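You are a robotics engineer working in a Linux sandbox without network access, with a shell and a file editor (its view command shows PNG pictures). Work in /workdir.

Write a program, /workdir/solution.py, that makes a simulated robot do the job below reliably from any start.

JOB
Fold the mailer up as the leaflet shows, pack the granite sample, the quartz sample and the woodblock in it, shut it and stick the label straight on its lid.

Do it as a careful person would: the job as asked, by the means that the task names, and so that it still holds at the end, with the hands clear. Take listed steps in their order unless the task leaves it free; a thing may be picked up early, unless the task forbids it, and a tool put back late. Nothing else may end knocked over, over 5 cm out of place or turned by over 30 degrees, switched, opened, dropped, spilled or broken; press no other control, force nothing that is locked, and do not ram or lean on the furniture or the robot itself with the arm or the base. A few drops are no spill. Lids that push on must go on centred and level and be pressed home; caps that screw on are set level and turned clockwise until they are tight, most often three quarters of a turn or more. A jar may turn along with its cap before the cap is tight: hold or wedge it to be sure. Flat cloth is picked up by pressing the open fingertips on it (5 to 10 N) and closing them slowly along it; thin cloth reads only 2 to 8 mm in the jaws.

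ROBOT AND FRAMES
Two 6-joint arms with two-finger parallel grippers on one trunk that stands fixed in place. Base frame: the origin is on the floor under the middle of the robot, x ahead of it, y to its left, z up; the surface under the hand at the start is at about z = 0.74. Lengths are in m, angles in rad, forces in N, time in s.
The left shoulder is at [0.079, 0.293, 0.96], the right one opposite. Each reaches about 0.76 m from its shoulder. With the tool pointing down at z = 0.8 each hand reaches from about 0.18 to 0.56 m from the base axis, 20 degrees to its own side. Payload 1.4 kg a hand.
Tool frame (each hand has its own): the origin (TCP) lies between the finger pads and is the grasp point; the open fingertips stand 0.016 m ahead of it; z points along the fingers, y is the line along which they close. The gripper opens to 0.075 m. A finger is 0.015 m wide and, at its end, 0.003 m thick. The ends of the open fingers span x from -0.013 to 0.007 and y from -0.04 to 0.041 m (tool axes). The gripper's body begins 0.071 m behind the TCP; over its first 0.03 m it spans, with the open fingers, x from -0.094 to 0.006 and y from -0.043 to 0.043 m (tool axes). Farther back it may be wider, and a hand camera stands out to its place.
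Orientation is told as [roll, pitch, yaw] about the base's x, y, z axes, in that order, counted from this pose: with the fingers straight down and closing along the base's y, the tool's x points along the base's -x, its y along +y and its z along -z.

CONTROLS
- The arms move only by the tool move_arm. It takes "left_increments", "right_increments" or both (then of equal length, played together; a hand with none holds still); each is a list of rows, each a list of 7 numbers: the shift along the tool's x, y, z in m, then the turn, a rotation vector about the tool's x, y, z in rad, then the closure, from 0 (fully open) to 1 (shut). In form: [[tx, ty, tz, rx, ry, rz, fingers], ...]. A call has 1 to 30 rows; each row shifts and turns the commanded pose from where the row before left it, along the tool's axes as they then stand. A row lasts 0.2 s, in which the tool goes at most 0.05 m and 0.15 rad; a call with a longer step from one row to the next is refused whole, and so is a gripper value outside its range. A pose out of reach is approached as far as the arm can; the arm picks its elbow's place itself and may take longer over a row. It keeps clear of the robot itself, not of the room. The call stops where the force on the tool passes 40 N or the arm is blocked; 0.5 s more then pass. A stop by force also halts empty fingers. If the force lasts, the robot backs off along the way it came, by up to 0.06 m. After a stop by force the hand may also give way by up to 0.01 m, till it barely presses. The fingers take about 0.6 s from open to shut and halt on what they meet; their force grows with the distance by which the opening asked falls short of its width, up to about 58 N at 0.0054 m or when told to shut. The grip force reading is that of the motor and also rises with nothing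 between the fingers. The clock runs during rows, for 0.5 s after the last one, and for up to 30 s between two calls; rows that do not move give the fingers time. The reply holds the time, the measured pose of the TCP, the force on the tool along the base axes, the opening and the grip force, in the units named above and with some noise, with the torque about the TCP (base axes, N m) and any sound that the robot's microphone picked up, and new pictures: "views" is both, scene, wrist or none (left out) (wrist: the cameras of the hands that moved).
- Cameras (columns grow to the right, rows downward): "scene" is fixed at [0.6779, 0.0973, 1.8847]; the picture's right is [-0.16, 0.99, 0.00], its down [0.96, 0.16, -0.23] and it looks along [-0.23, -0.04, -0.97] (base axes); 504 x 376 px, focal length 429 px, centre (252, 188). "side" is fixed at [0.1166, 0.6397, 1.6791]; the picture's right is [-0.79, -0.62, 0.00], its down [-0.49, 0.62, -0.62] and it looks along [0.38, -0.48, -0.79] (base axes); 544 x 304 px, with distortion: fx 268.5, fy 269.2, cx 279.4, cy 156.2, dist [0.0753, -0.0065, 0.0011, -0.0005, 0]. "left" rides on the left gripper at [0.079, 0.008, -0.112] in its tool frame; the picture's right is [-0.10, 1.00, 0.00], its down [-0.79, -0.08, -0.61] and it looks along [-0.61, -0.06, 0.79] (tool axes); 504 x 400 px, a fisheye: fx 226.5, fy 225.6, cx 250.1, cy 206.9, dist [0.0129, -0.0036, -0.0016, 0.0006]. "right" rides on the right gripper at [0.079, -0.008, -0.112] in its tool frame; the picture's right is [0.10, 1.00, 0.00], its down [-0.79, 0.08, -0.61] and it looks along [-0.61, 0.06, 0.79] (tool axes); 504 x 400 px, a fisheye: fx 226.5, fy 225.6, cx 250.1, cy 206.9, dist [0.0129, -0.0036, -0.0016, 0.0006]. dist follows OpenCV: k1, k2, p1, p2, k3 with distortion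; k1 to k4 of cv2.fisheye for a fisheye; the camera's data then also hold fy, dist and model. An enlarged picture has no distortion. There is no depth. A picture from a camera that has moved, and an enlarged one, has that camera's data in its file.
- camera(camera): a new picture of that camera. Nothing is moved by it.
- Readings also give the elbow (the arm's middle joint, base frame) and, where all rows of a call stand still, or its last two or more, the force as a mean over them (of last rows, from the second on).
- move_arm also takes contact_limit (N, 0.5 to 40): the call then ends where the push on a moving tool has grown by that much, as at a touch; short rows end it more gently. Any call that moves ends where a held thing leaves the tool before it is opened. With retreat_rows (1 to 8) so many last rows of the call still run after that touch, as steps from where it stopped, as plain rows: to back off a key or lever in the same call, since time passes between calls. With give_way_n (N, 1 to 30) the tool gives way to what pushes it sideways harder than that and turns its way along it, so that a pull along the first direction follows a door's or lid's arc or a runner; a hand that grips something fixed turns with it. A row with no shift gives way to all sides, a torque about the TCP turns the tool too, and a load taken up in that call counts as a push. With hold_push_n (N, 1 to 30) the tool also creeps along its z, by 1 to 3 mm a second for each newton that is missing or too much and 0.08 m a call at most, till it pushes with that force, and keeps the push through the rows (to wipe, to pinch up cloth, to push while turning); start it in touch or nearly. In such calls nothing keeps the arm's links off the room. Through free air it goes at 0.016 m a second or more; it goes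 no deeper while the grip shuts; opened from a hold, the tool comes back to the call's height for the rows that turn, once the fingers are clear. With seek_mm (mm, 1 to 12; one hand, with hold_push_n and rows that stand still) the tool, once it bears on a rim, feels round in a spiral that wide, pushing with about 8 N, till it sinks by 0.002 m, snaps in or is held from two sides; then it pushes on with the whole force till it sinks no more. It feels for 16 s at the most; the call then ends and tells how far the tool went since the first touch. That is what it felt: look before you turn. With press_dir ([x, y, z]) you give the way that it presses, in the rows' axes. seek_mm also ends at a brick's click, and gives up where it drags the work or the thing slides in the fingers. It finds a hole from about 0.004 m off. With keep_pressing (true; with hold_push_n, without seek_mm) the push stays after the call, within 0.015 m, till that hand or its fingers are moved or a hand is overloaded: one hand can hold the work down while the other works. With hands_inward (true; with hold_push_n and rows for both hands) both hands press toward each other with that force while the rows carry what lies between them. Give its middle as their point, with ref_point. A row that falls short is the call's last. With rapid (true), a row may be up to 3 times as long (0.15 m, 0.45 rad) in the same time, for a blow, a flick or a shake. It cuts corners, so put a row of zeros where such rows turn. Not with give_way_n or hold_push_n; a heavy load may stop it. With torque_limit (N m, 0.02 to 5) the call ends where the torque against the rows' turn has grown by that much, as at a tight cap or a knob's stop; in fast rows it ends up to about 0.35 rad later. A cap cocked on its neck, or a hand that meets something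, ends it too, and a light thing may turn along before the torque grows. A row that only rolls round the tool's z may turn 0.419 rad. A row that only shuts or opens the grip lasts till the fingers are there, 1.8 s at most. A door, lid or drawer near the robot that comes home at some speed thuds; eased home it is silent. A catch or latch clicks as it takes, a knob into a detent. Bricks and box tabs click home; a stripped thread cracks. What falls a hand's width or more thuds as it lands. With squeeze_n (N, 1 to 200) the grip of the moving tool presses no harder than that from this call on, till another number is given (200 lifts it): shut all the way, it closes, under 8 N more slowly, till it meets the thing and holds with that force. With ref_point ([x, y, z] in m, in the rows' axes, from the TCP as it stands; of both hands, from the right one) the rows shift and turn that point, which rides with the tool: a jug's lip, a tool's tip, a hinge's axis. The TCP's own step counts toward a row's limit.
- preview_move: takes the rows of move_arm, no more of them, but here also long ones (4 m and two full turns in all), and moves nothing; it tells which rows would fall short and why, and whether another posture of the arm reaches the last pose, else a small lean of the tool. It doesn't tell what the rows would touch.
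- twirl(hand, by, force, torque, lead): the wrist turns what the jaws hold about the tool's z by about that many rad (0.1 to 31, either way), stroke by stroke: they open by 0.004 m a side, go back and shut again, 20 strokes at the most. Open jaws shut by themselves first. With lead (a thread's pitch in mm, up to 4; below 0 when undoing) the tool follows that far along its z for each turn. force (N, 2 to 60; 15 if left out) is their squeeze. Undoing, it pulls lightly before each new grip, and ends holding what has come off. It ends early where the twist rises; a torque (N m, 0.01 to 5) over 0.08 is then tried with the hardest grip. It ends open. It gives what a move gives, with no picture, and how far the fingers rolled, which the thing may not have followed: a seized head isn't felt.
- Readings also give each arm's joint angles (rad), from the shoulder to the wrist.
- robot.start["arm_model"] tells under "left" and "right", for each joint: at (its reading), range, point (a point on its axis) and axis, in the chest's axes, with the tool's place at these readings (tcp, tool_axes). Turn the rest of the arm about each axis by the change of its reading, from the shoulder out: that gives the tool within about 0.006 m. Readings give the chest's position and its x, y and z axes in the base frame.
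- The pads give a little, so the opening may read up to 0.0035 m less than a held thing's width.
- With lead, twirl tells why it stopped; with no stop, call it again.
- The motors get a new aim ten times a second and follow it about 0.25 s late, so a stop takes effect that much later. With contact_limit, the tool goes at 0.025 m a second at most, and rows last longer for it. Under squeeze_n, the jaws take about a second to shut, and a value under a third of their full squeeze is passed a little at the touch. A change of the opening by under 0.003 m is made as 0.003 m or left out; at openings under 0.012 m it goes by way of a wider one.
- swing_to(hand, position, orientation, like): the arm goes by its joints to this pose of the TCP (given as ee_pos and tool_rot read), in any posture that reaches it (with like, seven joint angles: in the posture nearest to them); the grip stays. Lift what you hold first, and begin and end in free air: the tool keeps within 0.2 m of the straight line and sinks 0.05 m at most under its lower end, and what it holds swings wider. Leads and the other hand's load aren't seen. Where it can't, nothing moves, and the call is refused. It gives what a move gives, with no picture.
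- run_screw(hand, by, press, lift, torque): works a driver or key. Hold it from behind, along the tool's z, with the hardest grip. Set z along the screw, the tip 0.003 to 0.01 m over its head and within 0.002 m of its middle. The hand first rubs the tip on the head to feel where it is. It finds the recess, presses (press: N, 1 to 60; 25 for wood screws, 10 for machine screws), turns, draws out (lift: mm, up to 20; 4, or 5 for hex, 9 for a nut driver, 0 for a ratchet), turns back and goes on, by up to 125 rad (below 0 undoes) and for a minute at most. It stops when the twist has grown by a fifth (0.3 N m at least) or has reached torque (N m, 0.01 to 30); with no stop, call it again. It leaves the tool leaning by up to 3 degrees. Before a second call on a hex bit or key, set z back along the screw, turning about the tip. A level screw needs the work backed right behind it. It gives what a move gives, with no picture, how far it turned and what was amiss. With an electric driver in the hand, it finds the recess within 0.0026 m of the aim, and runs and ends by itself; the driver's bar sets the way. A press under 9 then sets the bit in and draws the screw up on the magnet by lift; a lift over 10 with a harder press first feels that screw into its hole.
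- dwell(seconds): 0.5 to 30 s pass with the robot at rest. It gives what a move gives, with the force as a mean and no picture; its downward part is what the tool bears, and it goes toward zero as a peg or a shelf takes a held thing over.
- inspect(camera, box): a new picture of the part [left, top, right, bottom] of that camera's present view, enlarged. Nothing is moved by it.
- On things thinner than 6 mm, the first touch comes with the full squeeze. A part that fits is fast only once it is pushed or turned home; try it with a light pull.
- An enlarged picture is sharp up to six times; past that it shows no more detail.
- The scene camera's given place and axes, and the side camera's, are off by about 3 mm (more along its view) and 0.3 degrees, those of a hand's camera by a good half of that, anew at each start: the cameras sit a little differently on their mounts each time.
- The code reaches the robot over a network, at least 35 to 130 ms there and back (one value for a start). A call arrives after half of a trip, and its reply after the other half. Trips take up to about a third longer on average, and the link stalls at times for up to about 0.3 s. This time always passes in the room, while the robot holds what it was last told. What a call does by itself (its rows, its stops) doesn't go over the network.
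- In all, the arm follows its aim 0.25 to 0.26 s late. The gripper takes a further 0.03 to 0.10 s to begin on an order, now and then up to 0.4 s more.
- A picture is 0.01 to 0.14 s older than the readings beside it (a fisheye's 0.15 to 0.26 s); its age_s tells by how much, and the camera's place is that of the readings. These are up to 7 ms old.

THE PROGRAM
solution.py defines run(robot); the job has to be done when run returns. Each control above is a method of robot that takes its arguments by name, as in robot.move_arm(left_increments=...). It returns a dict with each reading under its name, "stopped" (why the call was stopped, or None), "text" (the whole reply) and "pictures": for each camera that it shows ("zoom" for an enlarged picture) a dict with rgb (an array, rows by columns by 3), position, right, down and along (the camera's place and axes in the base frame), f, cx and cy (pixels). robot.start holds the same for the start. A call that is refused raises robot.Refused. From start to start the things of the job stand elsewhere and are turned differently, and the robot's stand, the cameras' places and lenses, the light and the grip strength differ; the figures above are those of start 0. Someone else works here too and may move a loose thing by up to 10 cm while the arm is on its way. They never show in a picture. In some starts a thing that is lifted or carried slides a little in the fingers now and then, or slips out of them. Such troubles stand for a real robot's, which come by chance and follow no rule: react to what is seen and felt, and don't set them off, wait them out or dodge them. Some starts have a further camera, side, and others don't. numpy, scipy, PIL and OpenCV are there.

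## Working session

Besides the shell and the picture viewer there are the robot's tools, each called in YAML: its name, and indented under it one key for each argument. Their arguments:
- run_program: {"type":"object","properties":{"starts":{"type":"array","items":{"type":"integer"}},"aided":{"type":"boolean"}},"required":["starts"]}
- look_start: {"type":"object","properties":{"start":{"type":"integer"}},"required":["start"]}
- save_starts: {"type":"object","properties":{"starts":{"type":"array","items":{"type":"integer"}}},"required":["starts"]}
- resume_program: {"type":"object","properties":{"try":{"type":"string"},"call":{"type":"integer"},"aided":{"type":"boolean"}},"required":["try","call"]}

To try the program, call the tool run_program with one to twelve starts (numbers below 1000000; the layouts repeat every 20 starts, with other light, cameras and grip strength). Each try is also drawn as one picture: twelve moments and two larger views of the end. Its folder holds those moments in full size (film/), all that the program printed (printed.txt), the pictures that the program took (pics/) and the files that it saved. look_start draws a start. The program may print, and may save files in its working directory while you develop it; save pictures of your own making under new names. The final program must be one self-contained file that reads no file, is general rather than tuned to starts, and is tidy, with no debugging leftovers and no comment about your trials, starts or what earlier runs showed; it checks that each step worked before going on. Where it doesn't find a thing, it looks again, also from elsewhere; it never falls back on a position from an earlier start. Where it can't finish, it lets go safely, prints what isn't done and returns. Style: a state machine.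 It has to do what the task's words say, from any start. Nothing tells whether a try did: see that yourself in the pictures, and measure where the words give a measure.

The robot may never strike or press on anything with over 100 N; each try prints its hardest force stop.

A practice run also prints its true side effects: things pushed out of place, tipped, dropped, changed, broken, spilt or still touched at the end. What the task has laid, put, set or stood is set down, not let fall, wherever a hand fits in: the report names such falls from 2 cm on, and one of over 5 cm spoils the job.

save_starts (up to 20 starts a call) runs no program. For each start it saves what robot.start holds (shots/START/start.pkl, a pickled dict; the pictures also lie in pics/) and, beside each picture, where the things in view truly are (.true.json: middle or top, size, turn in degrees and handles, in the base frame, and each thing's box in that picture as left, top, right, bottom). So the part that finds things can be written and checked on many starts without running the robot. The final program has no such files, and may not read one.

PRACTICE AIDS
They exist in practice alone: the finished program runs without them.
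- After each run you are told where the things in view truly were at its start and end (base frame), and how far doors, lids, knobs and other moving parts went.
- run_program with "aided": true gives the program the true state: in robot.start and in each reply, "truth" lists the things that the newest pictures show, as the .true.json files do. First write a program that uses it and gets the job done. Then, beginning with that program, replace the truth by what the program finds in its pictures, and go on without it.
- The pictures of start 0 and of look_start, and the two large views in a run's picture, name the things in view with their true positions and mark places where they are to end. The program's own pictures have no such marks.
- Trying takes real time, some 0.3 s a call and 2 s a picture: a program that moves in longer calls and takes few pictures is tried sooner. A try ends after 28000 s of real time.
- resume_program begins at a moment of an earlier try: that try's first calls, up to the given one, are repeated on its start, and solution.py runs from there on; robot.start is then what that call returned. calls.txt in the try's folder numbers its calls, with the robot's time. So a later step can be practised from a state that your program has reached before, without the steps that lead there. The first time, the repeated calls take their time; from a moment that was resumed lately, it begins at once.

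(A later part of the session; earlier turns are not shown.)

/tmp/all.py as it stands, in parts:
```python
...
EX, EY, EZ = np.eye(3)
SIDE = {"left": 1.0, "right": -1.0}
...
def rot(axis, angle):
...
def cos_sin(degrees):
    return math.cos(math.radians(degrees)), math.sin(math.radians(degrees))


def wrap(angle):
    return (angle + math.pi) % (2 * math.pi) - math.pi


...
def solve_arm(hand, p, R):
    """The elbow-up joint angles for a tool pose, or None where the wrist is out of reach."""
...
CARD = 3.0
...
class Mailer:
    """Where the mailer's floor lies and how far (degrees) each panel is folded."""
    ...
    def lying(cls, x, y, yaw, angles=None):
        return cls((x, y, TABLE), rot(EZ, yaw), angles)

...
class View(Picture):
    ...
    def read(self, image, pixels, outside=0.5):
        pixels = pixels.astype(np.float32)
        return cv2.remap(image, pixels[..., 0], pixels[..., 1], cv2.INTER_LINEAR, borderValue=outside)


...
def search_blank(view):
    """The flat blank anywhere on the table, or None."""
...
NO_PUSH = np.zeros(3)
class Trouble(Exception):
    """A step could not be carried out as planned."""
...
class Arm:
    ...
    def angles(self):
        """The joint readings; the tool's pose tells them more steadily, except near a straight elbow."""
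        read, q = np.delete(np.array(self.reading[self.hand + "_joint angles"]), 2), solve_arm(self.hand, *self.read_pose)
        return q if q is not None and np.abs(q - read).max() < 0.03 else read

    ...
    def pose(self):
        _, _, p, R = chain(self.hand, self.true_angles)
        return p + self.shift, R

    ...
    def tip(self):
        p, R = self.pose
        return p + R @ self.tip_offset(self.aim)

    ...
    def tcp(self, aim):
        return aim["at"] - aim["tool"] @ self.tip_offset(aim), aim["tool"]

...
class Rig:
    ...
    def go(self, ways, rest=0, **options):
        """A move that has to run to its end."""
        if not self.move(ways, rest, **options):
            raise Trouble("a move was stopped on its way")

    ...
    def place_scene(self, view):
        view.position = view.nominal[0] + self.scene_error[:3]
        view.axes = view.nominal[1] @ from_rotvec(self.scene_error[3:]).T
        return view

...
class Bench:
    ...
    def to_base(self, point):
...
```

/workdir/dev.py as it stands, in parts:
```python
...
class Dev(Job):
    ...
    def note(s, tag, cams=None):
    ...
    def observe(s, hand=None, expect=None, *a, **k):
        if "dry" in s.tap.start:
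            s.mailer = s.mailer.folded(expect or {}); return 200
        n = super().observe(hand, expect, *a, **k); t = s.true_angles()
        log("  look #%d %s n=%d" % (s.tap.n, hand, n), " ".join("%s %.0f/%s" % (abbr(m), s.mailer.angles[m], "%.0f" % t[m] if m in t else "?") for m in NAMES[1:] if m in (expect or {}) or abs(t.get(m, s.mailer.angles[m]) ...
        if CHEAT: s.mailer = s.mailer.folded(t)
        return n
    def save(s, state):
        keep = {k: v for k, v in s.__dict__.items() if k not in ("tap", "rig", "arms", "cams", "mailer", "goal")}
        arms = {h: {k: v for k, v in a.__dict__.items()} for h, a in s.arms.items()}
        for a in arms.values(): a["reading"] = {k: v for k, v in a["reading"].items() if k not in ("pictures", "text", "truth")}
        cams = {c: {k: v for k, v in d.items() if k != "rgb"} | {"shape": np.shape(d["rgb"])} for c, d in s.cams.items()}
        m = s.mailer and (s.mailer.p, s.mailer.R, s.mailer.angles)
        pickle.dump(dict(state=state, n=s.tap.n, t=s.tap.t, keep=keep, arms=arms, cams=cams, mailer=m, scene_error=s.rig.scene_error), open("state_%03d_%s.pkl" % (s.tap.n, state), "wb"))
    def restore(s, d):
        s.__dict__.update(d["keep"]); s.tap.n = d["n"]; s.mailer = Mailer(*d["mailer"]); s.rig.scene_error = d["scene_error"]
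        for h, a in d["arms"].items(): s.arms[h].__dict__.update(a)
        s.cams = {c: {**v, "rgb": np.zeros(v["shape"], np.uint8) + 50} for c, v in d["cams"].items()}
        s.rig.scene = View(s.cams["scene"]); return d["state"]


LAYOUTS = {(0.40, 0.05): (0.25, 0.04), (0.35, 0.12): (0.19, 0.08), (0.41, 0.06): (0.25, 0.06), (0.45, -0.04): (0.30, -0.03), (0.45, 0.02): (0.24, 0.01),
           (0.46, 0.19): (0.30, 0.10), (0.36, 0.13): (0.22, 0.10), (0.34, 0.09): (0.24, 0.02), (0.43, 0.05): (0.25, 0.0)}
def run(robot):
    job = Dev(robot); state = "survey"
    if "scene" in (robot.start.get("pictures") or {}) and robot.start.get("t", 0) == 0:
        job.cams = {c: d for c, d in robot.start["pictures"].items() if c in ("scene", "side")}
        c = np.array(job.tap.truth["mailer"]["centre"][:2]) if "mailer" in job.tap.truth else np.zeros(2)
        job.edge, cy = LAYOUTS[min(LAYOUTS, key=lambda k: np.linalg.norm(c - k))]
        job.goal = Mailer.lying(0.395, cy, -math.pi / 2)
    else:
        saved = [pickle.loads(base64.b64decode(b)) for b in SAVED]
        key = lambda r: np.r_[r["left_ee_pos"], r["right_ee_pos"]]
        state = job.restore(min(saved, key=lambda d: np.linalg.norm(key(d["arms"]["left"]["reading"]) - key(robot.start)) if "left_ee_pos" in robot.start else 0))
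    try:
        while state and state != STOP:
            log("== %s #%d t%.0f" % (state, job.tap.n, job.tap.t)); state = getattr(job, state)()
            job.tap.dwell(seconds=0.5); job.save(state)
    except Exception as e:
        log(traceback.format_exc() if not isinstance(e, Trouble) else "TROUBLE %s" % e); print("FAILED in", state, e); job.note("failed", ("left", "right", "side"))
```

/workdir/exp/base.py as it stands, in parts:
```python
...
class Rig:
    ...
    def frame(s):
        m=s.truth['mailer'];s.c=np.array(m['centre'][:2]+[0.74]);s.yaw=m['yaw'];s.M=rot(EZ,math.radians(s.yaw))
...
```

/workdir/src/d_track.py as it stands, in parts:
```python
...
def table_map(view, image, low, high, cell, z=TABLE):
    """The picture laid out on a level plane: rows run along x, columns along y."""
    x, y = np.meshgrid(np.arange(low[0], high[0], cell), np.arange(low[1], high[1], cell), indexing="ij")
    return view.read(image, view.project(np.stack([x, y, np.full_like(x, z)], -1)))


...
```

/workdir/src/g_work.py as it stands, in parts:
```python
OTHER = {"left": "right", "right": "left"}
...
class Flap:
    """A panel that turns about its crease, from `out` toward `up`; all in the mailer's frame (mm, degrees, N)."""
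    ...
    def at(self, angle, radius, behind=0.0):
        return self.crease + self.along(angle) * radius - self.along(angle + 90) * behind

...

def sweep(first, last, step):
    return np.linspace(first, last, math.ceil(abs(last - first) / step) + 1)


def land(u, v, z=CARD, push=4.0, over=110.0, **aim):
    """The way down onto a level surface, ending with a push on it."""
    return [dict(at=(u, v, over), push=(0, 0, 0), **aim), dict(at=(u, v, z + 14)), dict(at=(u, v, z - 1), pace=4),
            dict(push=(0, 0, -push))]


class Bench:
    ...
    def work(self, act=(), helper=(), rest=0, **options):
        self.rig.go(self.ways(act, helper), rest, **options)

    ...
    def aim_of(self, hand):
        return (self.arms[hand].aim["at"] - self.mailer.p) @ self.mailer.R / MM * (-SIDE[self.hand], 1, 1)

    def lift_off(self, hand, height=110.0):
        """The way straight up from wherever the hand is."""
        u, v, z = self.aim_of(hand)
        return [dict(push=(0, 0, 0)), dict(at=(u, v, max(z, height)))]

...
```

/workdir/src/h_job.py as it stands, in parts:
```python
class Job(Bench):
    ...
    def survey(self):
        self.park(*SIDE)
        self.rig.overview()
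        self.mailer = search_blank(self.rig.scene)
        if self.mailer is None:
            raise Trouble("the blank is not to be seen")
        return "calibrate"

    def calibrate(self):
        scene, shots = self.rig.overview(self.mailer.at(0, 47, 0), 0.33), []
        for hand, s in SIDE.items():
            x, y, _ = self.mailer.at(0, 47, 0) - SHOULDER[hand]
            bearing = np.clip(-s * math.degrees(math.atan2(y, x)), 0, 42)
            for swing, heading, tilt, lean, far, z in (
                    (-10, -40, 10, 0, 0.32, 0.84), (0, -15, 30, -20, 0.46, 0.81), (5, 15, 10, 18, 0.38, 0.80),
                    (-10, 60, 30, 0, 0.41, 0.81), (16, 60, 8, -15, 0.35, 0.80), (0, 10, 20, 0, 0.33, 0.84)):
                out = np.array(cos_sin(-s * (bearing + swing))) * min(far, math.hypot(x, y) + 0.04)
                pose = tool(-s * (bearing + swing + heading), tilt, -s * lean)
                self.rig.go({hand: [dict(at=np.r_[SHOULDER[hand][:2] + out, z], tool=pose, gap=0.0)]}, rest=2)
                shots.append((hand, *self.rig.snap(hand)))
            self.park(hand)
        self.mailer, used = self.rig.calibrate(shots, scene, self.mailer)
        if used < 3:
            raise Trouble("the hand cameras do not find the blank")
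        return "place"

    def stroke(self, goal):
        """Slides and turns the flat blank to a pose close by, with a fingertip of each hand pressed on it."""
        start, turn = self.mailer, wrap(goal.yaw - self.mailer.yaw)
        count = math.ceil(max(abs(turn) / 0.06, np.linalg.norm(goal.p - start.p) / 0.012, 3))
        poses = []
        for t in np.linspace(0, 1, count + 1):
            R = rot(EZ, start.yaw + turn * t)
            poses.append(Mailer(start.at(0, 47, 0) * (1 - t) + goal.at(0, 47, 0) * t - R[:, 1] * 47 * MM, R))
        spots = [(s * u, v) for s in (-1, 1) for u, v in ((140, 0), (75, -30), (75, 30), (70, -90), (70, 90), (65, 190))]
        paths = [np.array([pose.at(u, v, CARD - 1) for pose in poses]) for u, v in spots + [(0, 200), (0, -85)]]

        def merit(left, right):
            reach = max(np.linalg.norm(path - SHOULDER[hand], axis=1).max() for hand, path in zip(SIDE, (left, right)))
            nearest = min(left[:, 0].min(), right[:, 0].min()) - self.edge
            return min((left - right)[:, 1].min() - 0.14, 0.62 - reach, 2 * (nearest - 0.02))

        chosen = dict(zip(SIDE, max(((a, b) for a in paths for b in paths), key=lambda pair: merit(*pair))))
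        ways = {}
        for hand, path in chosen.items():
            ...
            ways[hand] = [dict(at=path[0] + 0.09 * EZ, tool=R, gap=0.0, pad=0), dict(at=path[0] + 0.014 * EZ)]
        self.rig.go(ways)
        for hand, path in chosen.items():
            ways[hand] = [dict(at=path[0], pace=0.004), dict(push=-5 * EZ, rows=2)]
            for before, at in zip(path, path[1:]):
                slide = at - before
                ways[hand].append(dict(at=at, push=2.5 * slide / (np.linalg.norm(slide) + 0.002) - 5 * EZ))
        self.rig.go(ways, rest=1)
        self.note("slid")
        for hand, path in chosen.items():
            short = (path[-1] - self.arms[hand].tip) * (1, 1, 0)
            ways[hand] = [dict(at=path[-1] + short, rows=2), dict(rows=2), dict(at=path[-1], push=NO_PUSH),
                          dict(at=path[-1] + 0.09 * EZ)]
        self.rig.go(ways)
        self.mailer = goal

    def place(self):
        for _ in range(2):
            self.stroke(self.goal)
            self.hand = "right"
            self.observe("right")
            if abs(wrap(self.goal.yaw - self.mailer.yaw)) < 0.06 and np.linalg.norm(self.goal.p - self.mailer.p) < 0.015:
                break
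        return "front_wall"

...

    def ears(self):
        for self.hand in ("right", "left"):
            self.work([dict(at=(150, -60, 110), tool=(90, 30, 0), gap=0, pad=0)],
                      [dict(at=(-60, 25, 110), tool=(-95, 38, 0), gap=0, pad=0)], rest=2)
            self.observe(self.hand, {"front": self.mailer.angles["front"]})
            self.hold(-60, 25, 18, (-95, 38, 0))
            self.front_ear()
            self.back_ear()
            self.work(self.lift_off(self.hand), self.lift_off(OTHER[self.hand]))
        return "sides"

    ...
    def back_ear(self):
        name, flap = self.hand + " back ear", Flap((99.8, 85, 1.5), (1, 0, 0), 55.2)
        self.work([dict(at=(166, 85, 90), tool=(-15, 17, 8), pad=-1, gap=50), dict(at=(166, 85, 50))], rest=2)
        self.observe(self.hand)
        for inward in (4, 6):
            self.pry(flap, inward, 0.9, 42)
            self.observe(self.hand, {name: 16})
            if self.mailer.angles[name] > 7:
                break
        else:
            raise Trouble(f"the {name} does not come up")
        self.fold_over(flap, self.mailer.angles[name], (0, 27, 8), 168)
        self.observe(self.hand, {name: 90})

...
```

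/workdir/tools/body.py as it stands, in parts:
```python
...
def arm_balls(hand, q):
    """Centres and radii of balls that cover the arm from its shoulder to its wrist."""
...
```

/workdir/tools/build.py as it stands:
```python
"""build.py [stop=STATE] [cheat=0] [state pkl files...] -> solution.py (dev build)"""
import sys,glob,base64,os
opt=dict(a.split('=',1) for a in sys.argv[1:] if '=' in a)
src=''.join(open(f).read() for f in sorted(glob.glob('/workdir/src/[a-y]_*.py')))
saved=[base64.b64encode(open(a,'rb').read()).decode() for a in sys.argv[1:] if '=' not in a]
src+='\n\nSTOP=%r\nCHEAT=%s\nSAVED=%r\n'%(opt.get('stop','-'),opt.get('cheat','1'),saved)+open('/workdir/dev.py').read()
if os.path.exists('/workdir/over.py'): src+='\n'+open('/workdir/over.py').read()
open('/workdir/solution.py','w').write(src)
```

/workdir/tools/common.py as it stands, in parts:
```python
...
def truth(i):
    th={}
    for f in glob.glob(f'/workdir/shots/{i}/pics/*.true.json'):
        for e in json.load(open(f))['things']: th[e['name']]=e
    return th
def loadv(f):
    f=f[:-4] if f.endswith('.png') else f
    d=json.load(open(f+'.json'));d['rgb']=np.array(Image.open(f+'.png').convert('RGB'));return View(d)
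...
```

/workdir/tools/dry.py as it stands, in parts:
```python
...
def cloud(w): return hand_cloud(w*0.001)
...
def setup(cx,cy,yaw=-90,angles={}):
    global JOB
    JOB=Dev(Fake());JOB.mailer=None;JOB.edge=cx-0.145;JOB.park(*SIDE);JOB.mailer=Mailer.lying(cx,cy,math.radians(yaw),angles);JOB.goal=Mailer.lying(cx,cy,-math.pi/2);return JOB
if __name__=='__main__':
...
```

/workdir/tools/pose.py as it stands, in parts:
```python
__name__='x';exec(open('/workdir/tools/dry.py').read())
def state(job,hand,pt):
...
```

View /workdir/view/a.png

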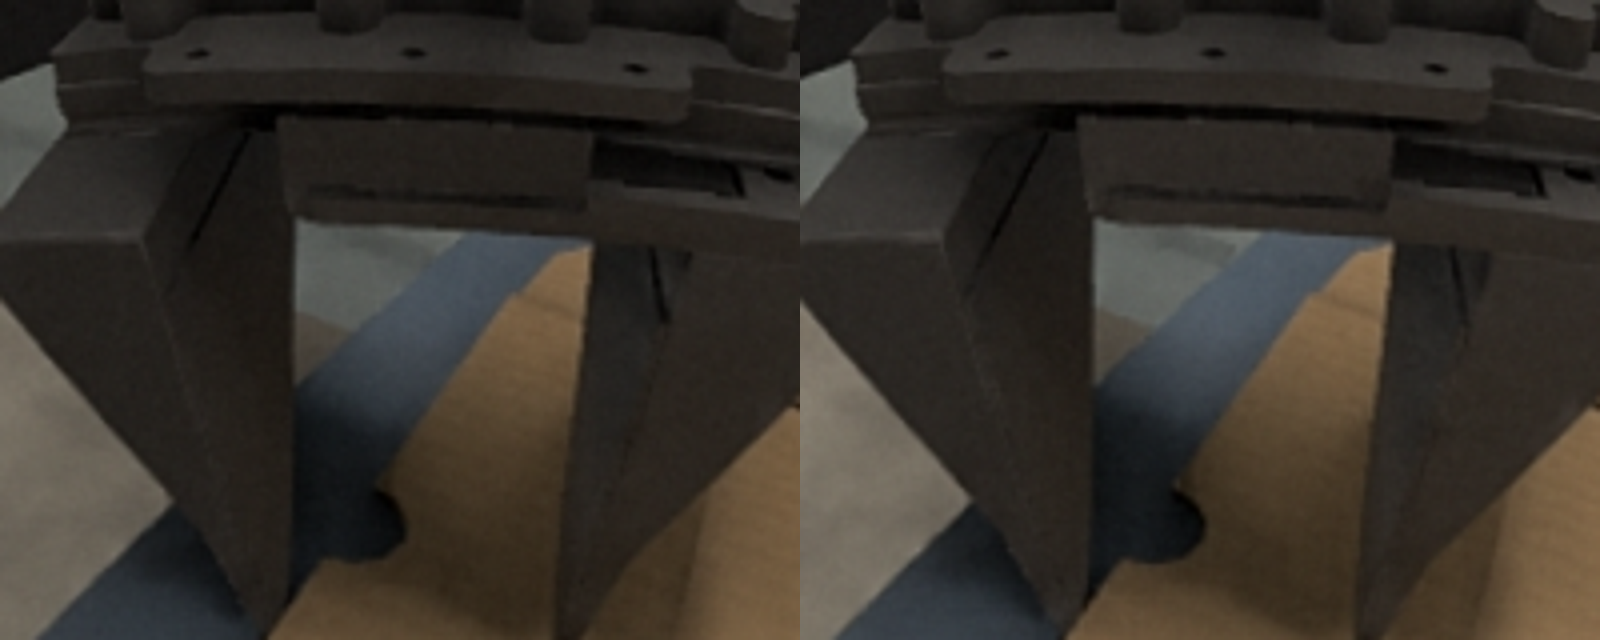

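```bash
cd /workdir; rm over.py
python - <<'E'
s=open('src/h_job.py').read()
a=s.index('    def place(self):');b=s.index('    def ears(self):')
new='''    def place(self, goal):
        for _ in range(3):
            self.stroke(goal)
            self.hand = "right"
            self.observe("right")
            if abs(wrap(goal.yaw - self.mailer.yaw)) < 0.06 and np.linalg.norm(goal.p - self.mailer.p) < 0.008:
                break

    def to_edge(self):
        self.place(Mailer.lying(self.edge + 0.122 - np.clip(self.edge - 0.175, 0.016, 0.026), self.lane, -math.pi / 2))
        return "front_wall"

    def to_middle(self):
        self.place(Mailer.lying(0.395, self.lane, -math.pi / 2, self.mailer.angles))
        return "ears"

    def hold(self, u, v, push, pose):
        """The helper presses the floor down with its shut fingertips."""
        z = CARD + 6 * cos_sin(pose[1])[1]
        self.work(helper=land(u, v, z, push, over=self.aim_of(OTHER[self.hand])[2], tool=pose, gap=0, pad=0))
        self.note("hold")

    def pry(self, flap, inward, onward, top, pose=None, spin=0.0):
        """Lifts a flat panel's edge by the friction of an open finger's pad, far enough for a crease to keep some.

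        With `spin` the hand, held as `pose`, turns along by that share of the panel's angle."""
        reach, outside = flap.length, flap.at(0, flap.length + 11)
        way = [dict(at=(*outside[:2], 14)), dict(at=(*outside[:2], -1), pace=4), dict(push=(0, 0, -4), rows=2),
               dict(at=flap.at(0, reach + 5, 1.5), push=(0, 0, -2), rows=2),
               dict(at=flap.at(0, reach, 1.5), push=flap.push(0, 4, -2), rows=3),
               dict(push=flap.push(0, inward, -2), rows=3)]
        for a in sweep(0, top, 3)[1:]:
            way.append(dict(at=flap.at(a, reach - 6 * spin * (a / top) ** 2) - (0, 0, 1.5),
                            push=flap.push(a, inward, onward * min(1, 0.3 + a / 13))))
            if spin:
                way[-1]["tool"] = rot(EX, -math.radians(spin * a)) @ tool(*pose)
        self.work(way, rest=2)
        self.note("pried")
        self.work([dict(push=(0, 0, 0), rows=2), dict(at=flap.at(top, reach + 14), rows=2)], rest=2)

    def fold_over(self, flap, angle, poses, depth, need, last):
        """Takes a free edge onto the pad of an open finger, `depth` above its tip, and lays the panel over to `last`.

        The hand goes from the first of its two poses to the second; `need` is the push that the crease takes."""
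        reach, under = flap.length, hand_up(poses[0]) * depth
        edge, beside = flap.at(angle, reach), flap.at(0, reach + 11)
        way = [dict(at=(*beside[:2], edge[2] + 12), tool=poses[0]), dict(at=(*beside[:2], edge[2] - under[2]), pace=6),
               dict(at=edge - under, push=flap.push(angle, 1.2 + need, 0), pace=5), dict(rows=2)]
        way += [dict(at=flap.at(a, reach) - under, push=flap.push(a, 1.2 + need, need * min(1, (a - angle) / 15)))
                for a in sweep(angle, 50, 5)[1:]]
        self.work(way)
        self.note("caught")
        way = [dict(at=flap.at(a, reach - 13, 1.5), push=flap.push(a, 0, 1.3 * need),
                    tool=[np.interp(a, (60, 120), pair) for pair in zip(*poses)]) for a in sweep(60, last, 9)]
        self.work(way, rest=2)
        self.note("folded")
        way = [dict(at=flap.at(a, reach - 13, 1.5), push=(0, 0, 0)) for a in sweep(last, 65, 18)]
        self.work(way + [dict(at=(*flap.at(65, reach - 13)[:2], 95))], rest=2)

    def front_wall(self):
        """The front wall, which stands out over the table's edge, is taken from below and bent well over."""
        self.hand = "right"
        lean = np.interp(self.mailer.at(75, -122, 0)[0], (0.175, 0.215), (11, 24))
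        self.work([dict(at=(75, -133, 60), tool=(90, 35, -lean / 2), pad=1, gap=60)],
                  [dict(at=(-40, 15, 60), tool=(-95, 38, 0), gap=0, pad=0)], rest=2)
        self.observe(self.hand)
        self.hold(-40, 15, 18, (-95, 38, 0))
        self.fold_over(Flap((75, -59, 1.5), (0, -1, 0), 63), 0, [(90, 35, -lean), (90, 35, -8)], 15, 2.5, 170)
        self.observe(self.hand, {"front": 88})
        self.work(helper=self.lift_off("left"))
        return "to_middle"

'''
s=s[:a]+new+s[b:]
s=s.replace('return "place"','return "to_edge"')
s=s.replace("self.fold_over(flap, self.mailer.angles[name], (0, 27, 8), 168)","""angle = self.mailer.angles[name]
        self.fold_over(flap, angle, [(0, 27, 20), (0, 27, 8)], min(15, flap.at(angle, 55)[2] - 3), 0.9, 168)""")
a=s.index('        self.note("slid")');b=s.index('    def place(self, goal):')
s=s[:a]+'''        self.note("slid")
        for _ in range(3):
            short = {hand: (path[-1] - self.arms[hand].tip) * (1, 1, 0) for hand, path in chosen.items()}
            if max(map(np.linalg.norm, short.values())) < 0.004:
                break
            self.rig.go({hand: [dict(at=self.arms[hand].aim["at"] + 1.3 * short[hand], rows=2)] for hand in SIDE}, rest=1)
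            self.note("slid")
        self.rig.go({hand: [dict(at=np.r_[arm.tip[:2], arm.aim["at"][2]], push=NO_PUSH, rows=2),
                            dict(at=arm.tip + 0.09 * EZ)] for hand, arm in self.arms.items()})
        self.mailer = goal

'''+s[b:]
s=s.replace("""        spots = [(s * u, v) for s in (-1, 1) for u, v in ((140, 0), (75, -30), (75, 30), (70, -90), (70, 90), (65, 190))]
        paths = [np.array([pose.at(u, v, CARD - 1) for pose in poses]) for u, v in spots + [(0, 200), (0, -85)]]
""","""        spots = [(s * u, v) for s in (-1, 1) for u, v in ((140, 20), (75, 30), (70, 90), (65, 190))] + [(0, 200)]
        if start.angles["front"] < 5:
            spots += [(-75, -30), (75, -30), (-70, -90), (70, -90), (0, -85)]
        paths = [np.array([pose.at(u, v, CARD + 1) for pose in poses]) for u, v in spots]
""")
open('src/h_job.py','w').write(s)
s=open('src/g_work.py').read()
s=s.replace('''def sweep(''','''def hand_up(pose):
    """The way from the fingertips to the wrist in the mailer's frame."""
    return -(rot(EZ, math.pi / 2) @ tool(*pose))[:, 2]


def sweep(''')
open('src/g_work.py','w').write(s)
s=open('dev.py').read()
s=s.replace("job.edge, cy = LAYOUTS","job.edge, job.lane = LAYOUTS").replace("        job.goal = Mailer.lying(0.395, cy, -math.pi / 2)\n","")
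s=s.replace('''return d["state"]''','''s.__dict__.setdefault("lane", 0.06); return START or d["state"]''')
open('dev.py','w').write(s)
s=open('tools/build.py').read()
s=s.replace("'\\n\\nSTOP=%r\\nCHEAT=%s\\nSAVED=%r\\n'%(","'\\n\\nSTART=%r\\nSTOP=%r\\nCHEAT=%s\\nSAVED=%r\\n'%(opt.get('start'),")
open('tools/build.py','w').write(s)
s=open('tools/dry.py').read()
s=s.replace("JOB.edge=cx-0.145;","JOB.edge=cx-0.1;JOB.lane=cy;")
open('tools/dry.py','w').write(s)
E
python tools/build.py; python tools/dry.py front_wall 0.296,0.05 0.32,0.0 0.347,0.06 0.396,0.1 stop=ears 2>&1 | tail -32
```

```text
-- 0.296,0.05
   front_wall:919 r n=23 bodyr=0@16 bodyr'=0@16
   hold:875<front_wall:922 r n=10 bodyr=0@0 bodyr'=0@0
   fold_over:906<front_wall:923 r n=24 bodyr=-13@6 bodyr'=-10@6 r:fron=-3@14
front_wall 22 s
to_middle 10 s
-- 0.32,0.0
   front_wall:919 r n=23 bodyr=0@14 bodyr'=2@14
   fold_over:906<front_wall:923 r n=24 bodyr=-13@6 bodyr'=-11@6 r:fron=-4@14
front_wall 22 s
to_middle 9 s
-- 0.347,0.06
   front_wall:919 r n=23 bodyr=14@14 bodyr'=12@14
   fold_over:906<front_wall:923 r n=24 bodyr=-6@6 bodyr'=-4@6 r:fron=-4@14
front_wall 22 s
to_middle 9 s
-- 0.396,0.1
   fold_over:906<front_wall:923 r n=23 r:fron=-4@10
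front_wall 22 s
to_middle 8 s
```

```bash
cd /workdir; python - <<'E'
s=open('src/h_job.py').read()
s=s.replace("(0.175, 0.215), (11, 24))","(0.17, 0.225), (9, 25))").replace("tool=(90, 35, -lean / 2), pad=1, gap=60)","tool=(92, 12, -lean / 2), pad=1, gap=75)").replace("[(90, 35, -lean), (90, 35, -8)]","[(92, 12, -lean), (90, 35, -8)]")
open('src/h_job.py','w').write(s)
E
python tools/build.py; python tools/dry.py front_wall 0.296,0.05 0.296,-0.03 0.32,0.0 0.347,0.06 0.396,0.1 stop=to_middle 2>&1 | tail -32
```

```text
-- 0.296,0.05
   front_wall:919 r n=23 bodyr=0@20 bodyr'=0@20
   hold:875<front_wall:922 r n=10 bodyr=0@0 bodyr'=0@0
   fold_over:906<front_wall:923 r n=22 bodyr=-1@6 bodyr'=0@0 hh'=13@18
front_wall 22 s
-- 0.296,-0.03
   front_wall:919 r n=23 bodyr=0@20 bodyr'=0@20
   hold:875<front_wall:922 r n=10 bodyr=0@0 bodyr'=0@0
   fold_over:906<front_wall:923 r n=23 bodyr=0@0 bodyr'=0@0 hh'=13@20
front_wall 22 s
-- 0.32,0.0
   fold_over:906<front_wall:923 r n=24 bodyr=3@6 bodyr'=5@2 r:fron=-4@14
front_wall 22 s
-- 0.347,0.06
   fold_over:906<front_wall:923 r n=24 bodyr=2@6 bodyr'=5@6 r:fron=-4@14
front_wall 22 s
-- 0.396,0.1
   fold_over:906<front_wall:923 r n=24 r:fron=-4@14
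front_wall 22 s
```

```bash
cd /workdir; cat > /tmp/a.py <<'E'
import sys;sys.argv=['x']
__name__='m';exec(open('/workdir/tools/dry.py').read())
job=setup(0.296,0.05)
for z in (60,-12):
  for pose in ((92,12,-5),(92,12,-9),(92,0,-15),(92,25,-9),(92,35,-9)):
    aim=dict(job.arms['right'].aim,**job.to_base(dict(at=(75,-133,z),tool=pose,pad=1,gap=75)))
    p,R=job.arms['right'].tcp(aim);C=cloud(75)@R.T+p;q=solve_arm('right',p,R);B=arm_balls('right',q)[8:]
    allp=np.r_[np.c_[C,np.zeros(len(C))],B];d=np.abs(allp[:,:3]-[0.0,0,0.865])-[0.13,0.39,0.025];d=np.where(d.max(1)<0,d.max(1),np.linalg.norm(np.maximum(d,0),axis=1))-allp[:,3];k=d.argmin()
    print(z,pose,'%.0f'%(d[k]*1000),k,len(C),allp[k]*1000,(allp[k,:3]-p)@R*1000)
E
python /tmp/a.py
```

```text
60 (92, 12, -5) -2 413 894 [127.8  51.3 887.5   0. ] [-94.   63.8 -56. ]
60 (92, 12, -9) -7 533 894 [122.8   4.4 883.    0. ] [-47.4  64.5 -64. ]
60 (92, 0, -15) -17 497 894 [113.   67.3 870.3   0. ] [-94.   64.5 -64. ]
60 (92, 25, -9) -6 545 894 [123.9 -29.1 881.2   0. ] [-31.8  64.5 -64. ]
60 (92, 35, -9) -6 539 894 [124.2 -36.8 884.    0. ] [-39.6  64.5 -64. ]
-12 (92, 12, -5) 16 593 894 [145.9  46.7 849.8   0. ] [-96.  43. -89.]
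-12 (92, 12, -9) 6 909 894 [171.3 -20.3 919.1  45. ] [ -44.     0.  -166.4]
-12 (92, 0, -15) -14 909 894 [150.5  18.6 913.9  45. ] [ -44.    -0.  -166.4]
-12 (92, 25, -9) 4 497 894 [122.   27.2 835.5   0. ] [-94.   64.5 -64. ]
-12 (92, 35, -9) -3 497 894 [122.7   7.7 843.2   0. ] [-94.   64.5 -64. ]
```

View /workdir/shots/1/pics/000_side.png

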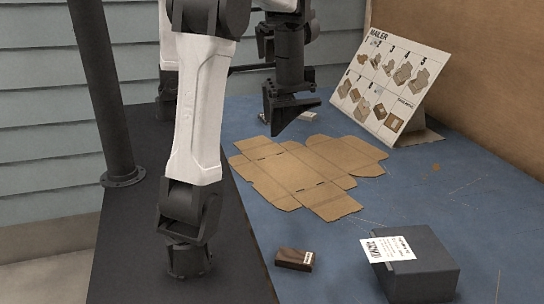

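```bash
cd /workdir; cat >> src/d_track.py <<'E'


def near_edge(view):
    """The x of the table's edge before the robot."""
    cell, first = 0.001, 0.12
    tone = np.clip(table_map(view, view.tone, (first, -0.45), (0.42, 0.5), cell), -0.1, 0.45)
    step = np.percentile(tone[:-8] - tone[8:], 55, axis=1)
    weight = np.maximum(step - 0.6 * step.max(), 0) * (np.abs(np.arange(len(step)) - step.argmax()) < 10)
    return first + cell * (4 + weight @ np.arange(len(step)) / weight.sum())
E
cat > /tmp/a.py <<'E'
exec(open('/workdir/tools/common.py').read())
ims=[]
for i in range(20):
    v=loadv(f'shots/{i}/pics/000_scene');t=truth(i);e=near_edge(v)
    m=t['mailer']
    print(i,'%.3f'%e,'mailer',np.round(m['middle' if 'middle' in m else 'centre'][:2],2),round(m.get('yaw',0)),*[(n[0],*np.round(t[n].get('centre',t[n].get('middle'))[:2],2).tolist(),round(t[n]['yaw'])) for n in ('granite sample','quartz sample','woodblock','label') if n in t])
    im=table_map(v,v.rgb,(0.1,-0.62),(0.8,0.7),0.004);im=np.ascontiguousarray(im);cv2.line(im,(0,int((e-0.1)/0.004)),(40,int((e-0.1)/0.004)),(255,0,0));im=Image.fromarray(im[::-1,::-1]);ImageDraw.Draw(im).text((2,2),str(i),fill=(255,255,0));ims.append(im)
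W,H=ims[0].size;M=Image.new('RGB',(W*4,H*5));[M.paste(im,(k%4*W,k//4*H)) for k,im in enumerate(ims)];M.save('view/a.png')
E
python /tmp/a.py
```

```text
0 0.250 mailer [0.4  0.05] -116 ('g', 0.3, 0.35, 43) ('q', 0.42, 0.34, 120) ('w', 0.51, -0.25, -13) ('l', 0.69, -0.27, -117)
1 0.194 mailer [0.35 0.12] -74 ('g', 0.38, 0.47, 8) ('q', 0.51, 0.46, 43) ('w', 0.26, -0.22, 59) ('l', 0.39, -0.31, -99)
2 0.246 mailer [0.42 0.06] -70 ('g', 0.54, 0.47, 45) ('q', 0.61, 0.32, 15) ('w', 0.34, -0.26, -23) ('l', 0.6, -0.25, -88)
3 0.305 mailer [ 0.45 -0.04] -106 ('g', 0.54, 0.38, -96) ('q', 0.63, 0.22, 64) ('w', 0.43, -0.45, -84) ('l', 0.57, -0.39, -88)
4 0.138 mailer [ 0.47 -0.09] 31 ('g', 0.41, 0.34, 153) ('q', 0.5, 0.32, -141) ('w', 0.45, -0.38, 160) ('l', 0.64, -0.39, -65)
5 0.198 mailer [0.36 0.13] -118 ('g', 0.37, 0.4, 160) ('q', 0.5, 0.37, -61) ('w', 0.36, -0.21, 49) ('l', 0.62, -0.23, -105)
6 0.193 mailer [ 0.49 -0.03] 14 ('g', 0.29, 0.24, 67) ('q', 0.4, 0.41, 116) ('w', 0.27, -0.18, 28) ('l', 0.44, -0.25, -98)
7 0.245 mailer [0.47 0.16] -138 ('g', 0.52, 0.36, 75) ('q', 0.35, 0.42, -122) ('w', 0.39, -0.16, 75) ('l', 0.48, -0.27, -88)
8 0.241 mailer [0.34 0.09] -82 ('g', 0.36, 0.37, 77) ('q', 0.47, 0.33, -34) ('w', 0.36, -0.37, 57) ('l', 0.48, -0.32, -82)
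9 0.243 mailer [0.45 0.1 ] -47 ('g', 0.34, 0.44, -150) ('q', 0.46, 0.43, 153) ('w', 0.46, -0.28, 39) ('l', 0.53, -0.19, -95)
10 0.254 mailer [0.45 0.16] 49 ('g', 0.6, 0.43, -116) ('q', 0.33, 0.42, -109) ('w', 0.39, -0.28, 125) ('l', 0.55, -0.13, -98)
11 0.251 mailer [0.45 0.02] -151 ('g', 0.58, 0.38, 67) ('q', 0.43, 0.4, -141) ('w', 0.37, -0.32, 72) ('l', 0.48, -0.41, -81)
12 0.197 mailer [0.43 0.05] -74 ('g', 0.36, 0.37, 96) ('q', 0.45, 0.31, 0) ('w', 0.33, -0.28, -76) ('l', 0.52, -0.24, -72)
13 0.251 mailer [0.45 0.33] 157 ('g', 0.54, 0.53, -96) ('q', 0.65, 0.42, 12) ('w', 0.44, -0.26, -174) ('l', 0.66, -0.08, -107)
14 0.240 mailer [0.47 0.07] 57 ('g', 0.48, 0.32, 91) ('q', 0.62, 0.34, -149) ('w', 0.47, -0.37, 66) ('l', 0.61, -0.31, -70)
15 0.302 mailer [0.5  0.13] 164 ('g', 0.67, 0.32, 136) ('q', 0.41, 0.31, -77) ('w', 0.51, -0.28, -91) ('l', 0.7, -0.19, -81)
16 0.167 mailer [0.35 0.  ] 29 ('g', 0.36, 0.37, 68) ('q', 0.53, 0.45, -139) ('w', 0.31, -0.27, -148) ('l', 0.41, -0.26, -63)
17 0.240 mailer [0.45 0.02] -102 ('g', 0.3, 0.3, 5) ('q', 0.44, 0.36, 76) ('w', 0.32, -0.3, 171) ('l', 0.52, -0.24, -121)
18 0.300 mailer [0.46 0.19] -84 ('g', 0.39, 0.47, 37) ('q', 0.54, 0.43, 91) ('w', 0.36, -0.2, 129) ('l', 0.69, -0.21, -67)
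19 0.200 mailer [0.42 0.18] 137 ('g', 0.34, 0.4, 135) ('q', 0.49, 0.38, -50) ('w', 0.32, -0.2, -46) ('l', 0.49, -0.22, -81)
```

View /workdir/view/a.png

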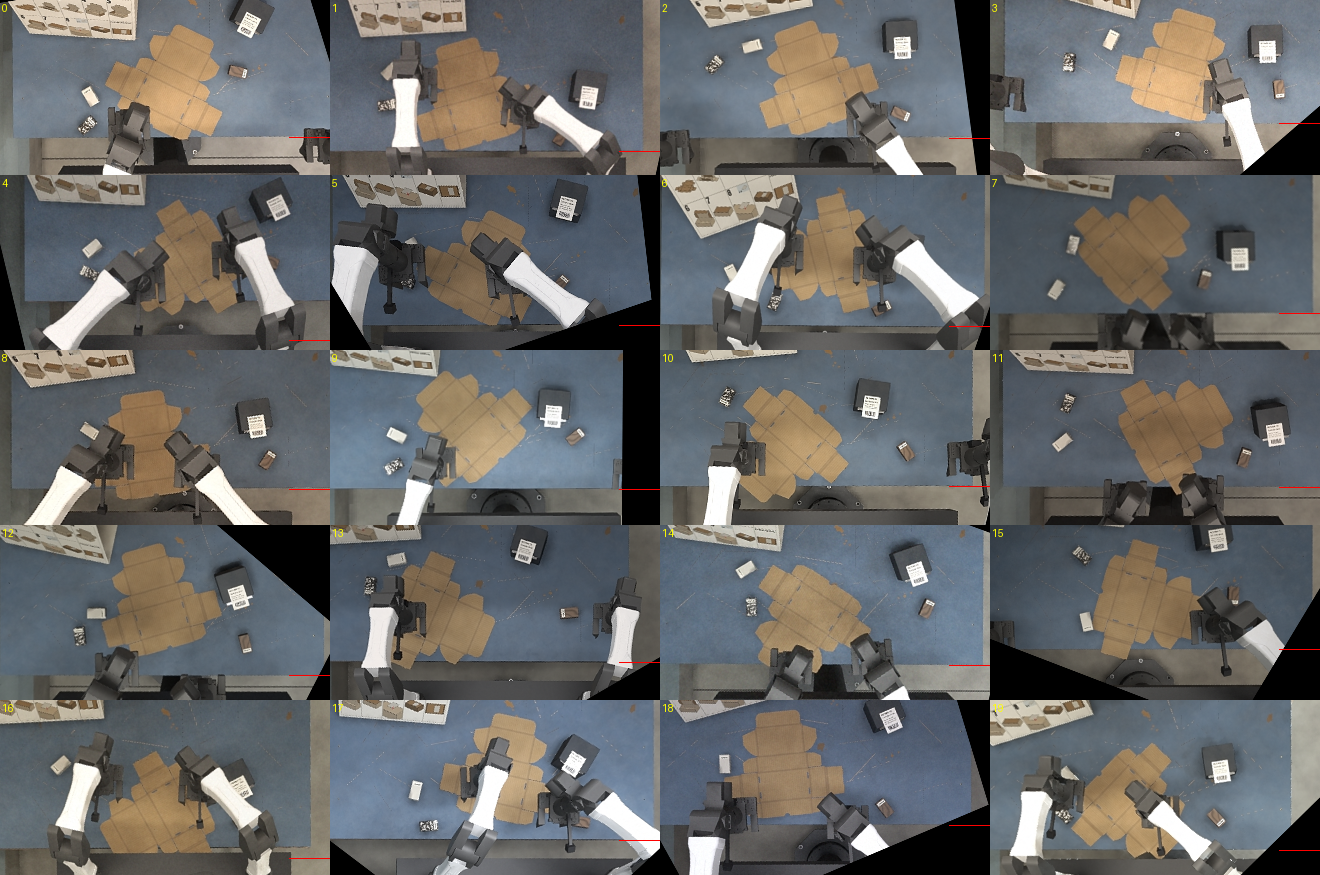

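```bash
cd /workdir; python - <<'E'
s=open('src/h_job.py').read()
s=s.replace("(0.17, 0.225), (9, 25))","(0.175, 0.225), (7, 18))").replace("tool=(92, 12, -lean / 2), pad=1, gap=75)","tool=(92, 12, 12 - lean), pad=1, gap=75)")
s=s.replace("""        way = [dict(at=(*beside[:2], edge[2] + 12), tool=poses[0]), dict(at=(*beside[:2], edge[2] - under[2]), pace=6),
               dict(at=edge - under, push=flap.push(angle, 1.2 + need, 0), pace=5), dict(rows=2)]""",
"""        way = [dict(at=(*beside[:2], edge[2] + 12)), dict(at=(*beside[:2], edge[2] - under[2]), pace=6),
               dict(at=edge - under, tool=poses[0], push=flap.push(angle, 1.5 + need, 0), pace=5), dict(rows=2)]""")
s=s.replace("1.2 + need","1.5 + need")
s=s.replace("dict(at=(75, -133, 60), tool=(92","dict(at=(75, -133, 40), tool=(92")
open('src/h_job.py','w').write(s)
s=open('dev.py').read()
s=s.replace("        job.edge, job.lane = LAYOUTS","        _, job.lane = LAYOUTS")
open('dev.py','w').write(s)
s=open('src/h_job.py').read()
s=s.replace("""        self.mailer = search_blank(self.rig.scene)
""","""        self.mailer = search_blank(self.rig.scene)
""").replace("""            raise Trouble("the hand cameras do not find the blank")
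""","""            raise Trouble("the hand cameras do not find the blank")
        self.edge = near_edge(self.rig.place_scene(self.rig.scene))
""")
open('src/h_job.py','w').write(s)
E
python tools/build.py; python tools/dry.py front_wall 0.301,0.05 0.301,-0.03 0.343,0.06 0.396,0.1 stop=to_middle 2>&1 | tail -32
```

```text
-- 0.301,0.05
   front_wall:929 r n=23 bodyr=14@20 bodyr'=14@20
   hold:885<front_wall:932 r n=10 bodyr=14@0 hh=9@6 bodyr'=14@0 hh'=12@6
   fold_over:916<front_wall:933 r n=21 bodyr=12@0 bodyr'=14@0 hh'=11@18 r:floo=-4@6
front_wall 22 s
-- 0.301,-0.03
   front_wall:929 r n=23 bodyr'=14@20
   hold:885<front_wall:932 r n=10 hh=9@6 bodyr'=14@0 hh'=12@6
   fold_over:916<front_wall:933 r n=21 bodyr=11@2 bodyr'=14@0 hh'=11@18 r:floo=-4@6
front_wall 22 s
-- 0.343,0.06
   hold:885<front_wall:932 r n=10 hh=13@2
   fold_over:916<front_wall:933 r n=22 r:fron=-4@12
front_wall 22 s
-- 0.396,0.1
   fold_over:916<front_wall:933 r n=22 r:fron=-4@12
front_wall 22 s
```

```bash
cd /workdir; python - <<'E'
s=open('src/h_job.py').read()
s=s.replace("(0.175, 0.225), (7, 18))","(0.175, 0.225), (8, 19))").replace("dict(at=(75, -133, 40), tool=(92, 12, 12 - lean), pad=1, gap=75)","dict(at=(75, -105, 70), tool=(92, 16, 0), pad=1, gap=75), dict(at=(75, -110, 22), tool=(92, 16, -lean))")
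s=s.replace("[(92, 12, -lean), (90, 35, -8)], 15, 2.5, 170)","[(92, 16, -lean), (90, 35, -8)],\n                       min(16, 75 * cos_sin(lean)[1] - 3.5), 2.5, 170)")
s=s.replace("flap.at(angle, reach), flap.at(0, reach + 11)","flap.at(angle, reach), flap.at(0, reach + 9)")
s=s.replace("[dict(at=(-40, 15, 60), tool=(-95, 38, 0), gap=0, pad=0)]","[dict(at=(-45, 20, 60), tool=(-95, 38, -10), gap=0, pad=0)]").replace("self.hold(-40, 15, 18, (-95, 38, 0))","self.hold(-45, 20, 18, (-95, 38, -10))")
open('src/h_job.py','w').write(s)
E
python tools/build.py; python tools/dry.py front_wall 0.301,0.05 0.301,-0.03 0.343,0.06 0.396,0.1 stop=to_middle 2>&1 | tail -32;  python tools/dry.py to_middle 0.343,0.06 fron:90 2>&1 | tail -52
```

```text
-- 0.301,0.05
   fold_over:916<front_wall:933 r n=20 bodyr=0@0 bodyr'=0@0
front_wall 22 s
-- 0.301,-0.03
   fold_over:916<front_wall:933 r n=20 bodyr=0@0 bodyr'=0@0
front_wall 22 s
-- 0.343,0.06
   fold_over:916<front_wall:933 r n=21 r:fron=-3@12
front_wall 22 s
-- 0.396,0.1
   fold_over:916<front_wall:933 r n=21 r:fron=-3@12
front_wall 22 s
-- 0.343,0.06
to_middle 9 s
   front_ear:965<ears:945 r n=22 r:rfe=1@6 r:fron=2@20
   front_ear:968<ears:945 r n=10 r:fron=2@0
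   fold_over:916<back_ear:983 r n=18 r:rbe=-3@12
   front_ear:965<ears:945 l n=22 l:lfe=1@6 l:fron=2@20
   front_ear:968<ears:945 l n=10 l:fron=2@0
   fold_over:916<back_ear:983 l n=18 l:lbe=-3@12
ears 82 s
   side:1005<sides:955 r n=30 r:ri=1@14
   side:1005<sides:955 l n=30 l:li=1@14
sides 58 s
   hold:885<back_wall:1031 r n=13 l:fron=2@8
   back_wall:1033 r n=5 r:rbe=-2@4
   back_wall:1035 r n=21 r:rbe=-2@0
   back_wall:1039 r n=9 l:fron=2@0
back_wall 18 s
   first_side:1068 l n=1 r:rbe=-2@0
   roll:1050<first_side:1069 l n=16 l:li=-4@8
   roll:1060<first_side:1069 l n=15 l:lfe=3@8
   roll:1062<first_side:1069 l n=6 l:lfe=-2@5 l:lo=3@2
   first_side:1070 l n=2 l:lfe=-2@0 l:lo=-5@0 l:lt=-5@0 l:li=-5@0
   first_side:1071 l n=10 r:rbe=-2@0
first_side 18 s
   roll:1050<second_side:1079 r n=15 r:ri=2@12
   roll:1060<second_side:1079 r n=15 r:rfe=3@8
   roll:1062<second_side:1079 r n=6 r:rfe=-2@5 r:ro=3@2
   second_side:1080 r n=10 r:ro=0@0 r:rt=0@0 r:ri=0@0 l:lo=0@0 l:lt=0@0 l:li=0@0
second_side 17 s
```

```bash
cd /workdir; sed -i 's/(92, 16, /(92, 2, /g' src/h_job.py; python tools/build.py; python tools/dry.py front_wall 0.301,0.05 0.301,-0.03 0.343,0.06 0.396,0.1 stop=to_middle 2>&1 | tail -32
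```

```text
-- 0.301,0.05
   fold_over:916<front_wall:933 r n=20 bodyr=9@4 bodyr'=8@0 hh'=6@19
   fold_over:920<front_wall:933 r n=16 hh'=5@0
front_wall 22 s
-- 0.301,-0.03
   fold_over:916<front_wall:933 r n=20 bodyr=9@4 bodyr'=8@0 hh'=6@19
   fold_over:920<front_wall:933 r n=16 hh'=5@0
front_wall 22 s
-- 0.343,0.06
   fold_over:916<front_wall:933 r n=21 r:fron=-3@12
front_wall 22 s
-- 0.396,0.1
   fold_over:916<front_wall:933 r n=21 r:fron=-3@12
front_wall 22 s
```

```bash
cd /workdir; python - <<'E'
s=open('src/h_job.py').read()
s=s.replace("""        way += [dict(at=flap.at(a, reach) - under, push=flap.push(a, 1.5 + need, need * min(1, (a - angle) / 15)))
                for a in sweep(angle, 50, 5)[1:]]""","""        way += [dict(at=flap.at(a, reach) - under, push=flap.push(a, 1.5 + need, need * min(1, (a - angle) / 15)),
                     tool=blend(a, (30, 90), poses)) for a in sweep(angle, 50, 5)[1:]]""")
s=s.replace("""push=flap.push(a, 0, 1.3 * need),
                    tool=[np.interp(a, (60, 120), pair) for pair in zip(*poses)]) for a in sweep(60, last, 9)]""","""push=flap.push(a, 0, 1.3 * need), tool=blend(a, (30, 90), poses))
               for a in sweep(60, last, 9)]""")
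open('src/h_job.py','w').write(s)
s=open('src/g_work.py').read()
s=s.replace('''def sweep(''','''def blend(x, marks, values):
    return np.array([np.interp(x, marks, column) for column in zip(*values)])


def sweep(''')
open('src/g_work.py','w').write(s)
E
python tools/build.py; python tools/dry.py front_wall 0.301,0.05 0.343,0.06 stop=to_middle 2>&1 | tail -32; python tools/build.py start=to_edge stop=sides runs/017_start2/state_085_front_wall.pkl
```

```text
-- 0.301,0.05
   fold_over:920<front_wall:937 r n=20 bodyr=9@4 bodyr'=8@0
front_wall 22 s
-- 0.343,0.06
   fold_over:920<front_wall:937 r n=21 r:fron=-3@12
front_wall 22 s
```

resume_program:
  try: "017_start2"
  call: 85
  aided: true

```text
start 2: the program ran to its end; ended at 165 s after 38 calls; force stops 1, the hardest at 40 N; side effects: sample box right front ear is still touched; picture: runs/021_start2/film.png
truly, at the start (base frame, m): mailer middle [0.415, 0.061, 0.741], turned -70.0 degrees; granite sample middle [0.54, 0.474, 0.749], turned 45.0 degrees; mailer inside top [0.418, 0.063, 0.743], turned -70.0 degrees; quartz sample middle [0.612, 0.324, 0.749], turned 15.0 degrees; woodblock middle [0.342, -0.261, 0.749], turned -23.0 degrees; label middle [0.596, -0.253, 0.815], turned -88.0 degrees; mailer right front ear middle [0.373, -0.088, 0.741], turned to -0.0 degrees (shut 90.0, open 0.0); mailer front wall middle [0.33, 0.031, 0.741], turned to 0.0 degrees (shut 90.0, open 0.0); mailer right outer wall middle [0.46, -0.066, 0.741], turned to -0.0 degrees (shut 90.0, open 0.0); mailer right wall top middle [0.472, -0.099, 0.741], turned to 0.0 degrees (shut 90.0, open 0.0); mailer right inner wall middle [0.484, -0.131, 0.741], turned to 0.0 degrees (shut 90.0,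 open 0.0); mailer right back ear middle [0.541, -0.027, 0.741], turned to 0.0 degrees (shut 90.0, open 0.0); mailer left front ear middle [0.288, 0.15, 0.741], turned to -0.0 degrees (shut 90.0, open 0.0); mailer back wall middle [0.5, 0.092, 0.741], turned to -0.0 degrees (shut 90.0, open 0.0); mailer left inner wall middle [0.345, 0.253, 0.741], turned to 0.0 degrees (shut 90.0, open 0.0); mailer left outer wall middle [0.369, 0.188, 0.741], turned to -0.0 degrees (shut 90.0, open 0.0)
truly, at the end (base frame, m): mailer middle [0.39, 0.056, 0.742], turned -87.0 degrees; granite sample middle [0.54, 0.474, 0.749], turned 45.0 degrees; mailer inside top [0.394, 0.056, 0.743], turned -87.0 degrees; quartz sample middle [0.612, 0.324, 0.749], turned 15.0 degrees; woodblock middle [0.342, -0.261, 0.749], turned -23.0 degrees; label middle [0.596, -0.253, 0.815], turned -88.0 degrees; mailer right front ear middle [0.307, -0.075, 0.741], turned to -0.0 degrees (shut 90.0, open 0.0); mailer left outer wall middle [0.384, 0.19, 0.742], turned to 0.0 degrees (shut 90.0, open 0.0); mailer left back ear middle [0.473, 0.186, 0.742], turned to 0.1 degrees (shut 90.0, open 0.0); mailer right outer wall middle [0.396, -0.079, 0.742], turned to -0.0 degrees (shut 90.0, open 0.0); mailer back wall middle [0.48, 0.06, 0.742], turned to 0.0 degrees (shut 90.0, open 0.0); mailer right wall top middle [0.398, -0.114, 0.742], turned to 0.4 degrees (shut 90.0, open 0.0); mailer left wall top middle [0.382, 0.225, 0.742], turned to 0.4 degrees (shut 90.0, open 0.0); mailer right inner wall middle [0.4, -0.148, 0.742], turned to -0.0 degrees (shut 90.0, open 0.0); mailer left front ear middle [0.295, 0.177, 0.742], turned to 0.1 degrees (shut 90.0, open 0.0); mailer front wall middle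 [0.3, 0.051, 0.742], turned to -0.0 degrees (shut 90.0, open 0.0)
truly, parts that move: mailer right front ear turns from 90 (shut) to 0 (open) degrees: -0 at the start, -0 to 0.1 on the way, -0 at the end; mailer front wall turns from 90 (shut) to 0 (open) degrees: 0 at the start, 0 to 0.1 on the way, -0 at the end; mailer right outer wall turns from 90 (shut) to 0 (open) degrees: -0 at the start, -0 to 0.1 on the way, -0 at the end; mailer right wall top turns from 90 (shut) to 0 (open) degrees: 0 at the start, 0 to 0.5 on the way, 0.4 at the end; mailer right inner wall turns from 90 (shut) to 0 (open) degrees: 0 at the start, 0 to 0 on the way, -0 at the end; mailer right back ear turns from 90 (shut) to 0 (open) degrees: 0 at the start, 0 to 0.1 on the way, 0.1 at the end; mailer left front ear turns from 90 (shut) to 0 (open) degrees: -0 at the start, -0 to 0.1 on the way, 0.1 at the end; mailer back wall turns from 90 (shut) to 0 (open) degrees: -0 at the start, -0 to -0 on the way, 0 at the end
FAILED in ears a move was stopped on its way
```

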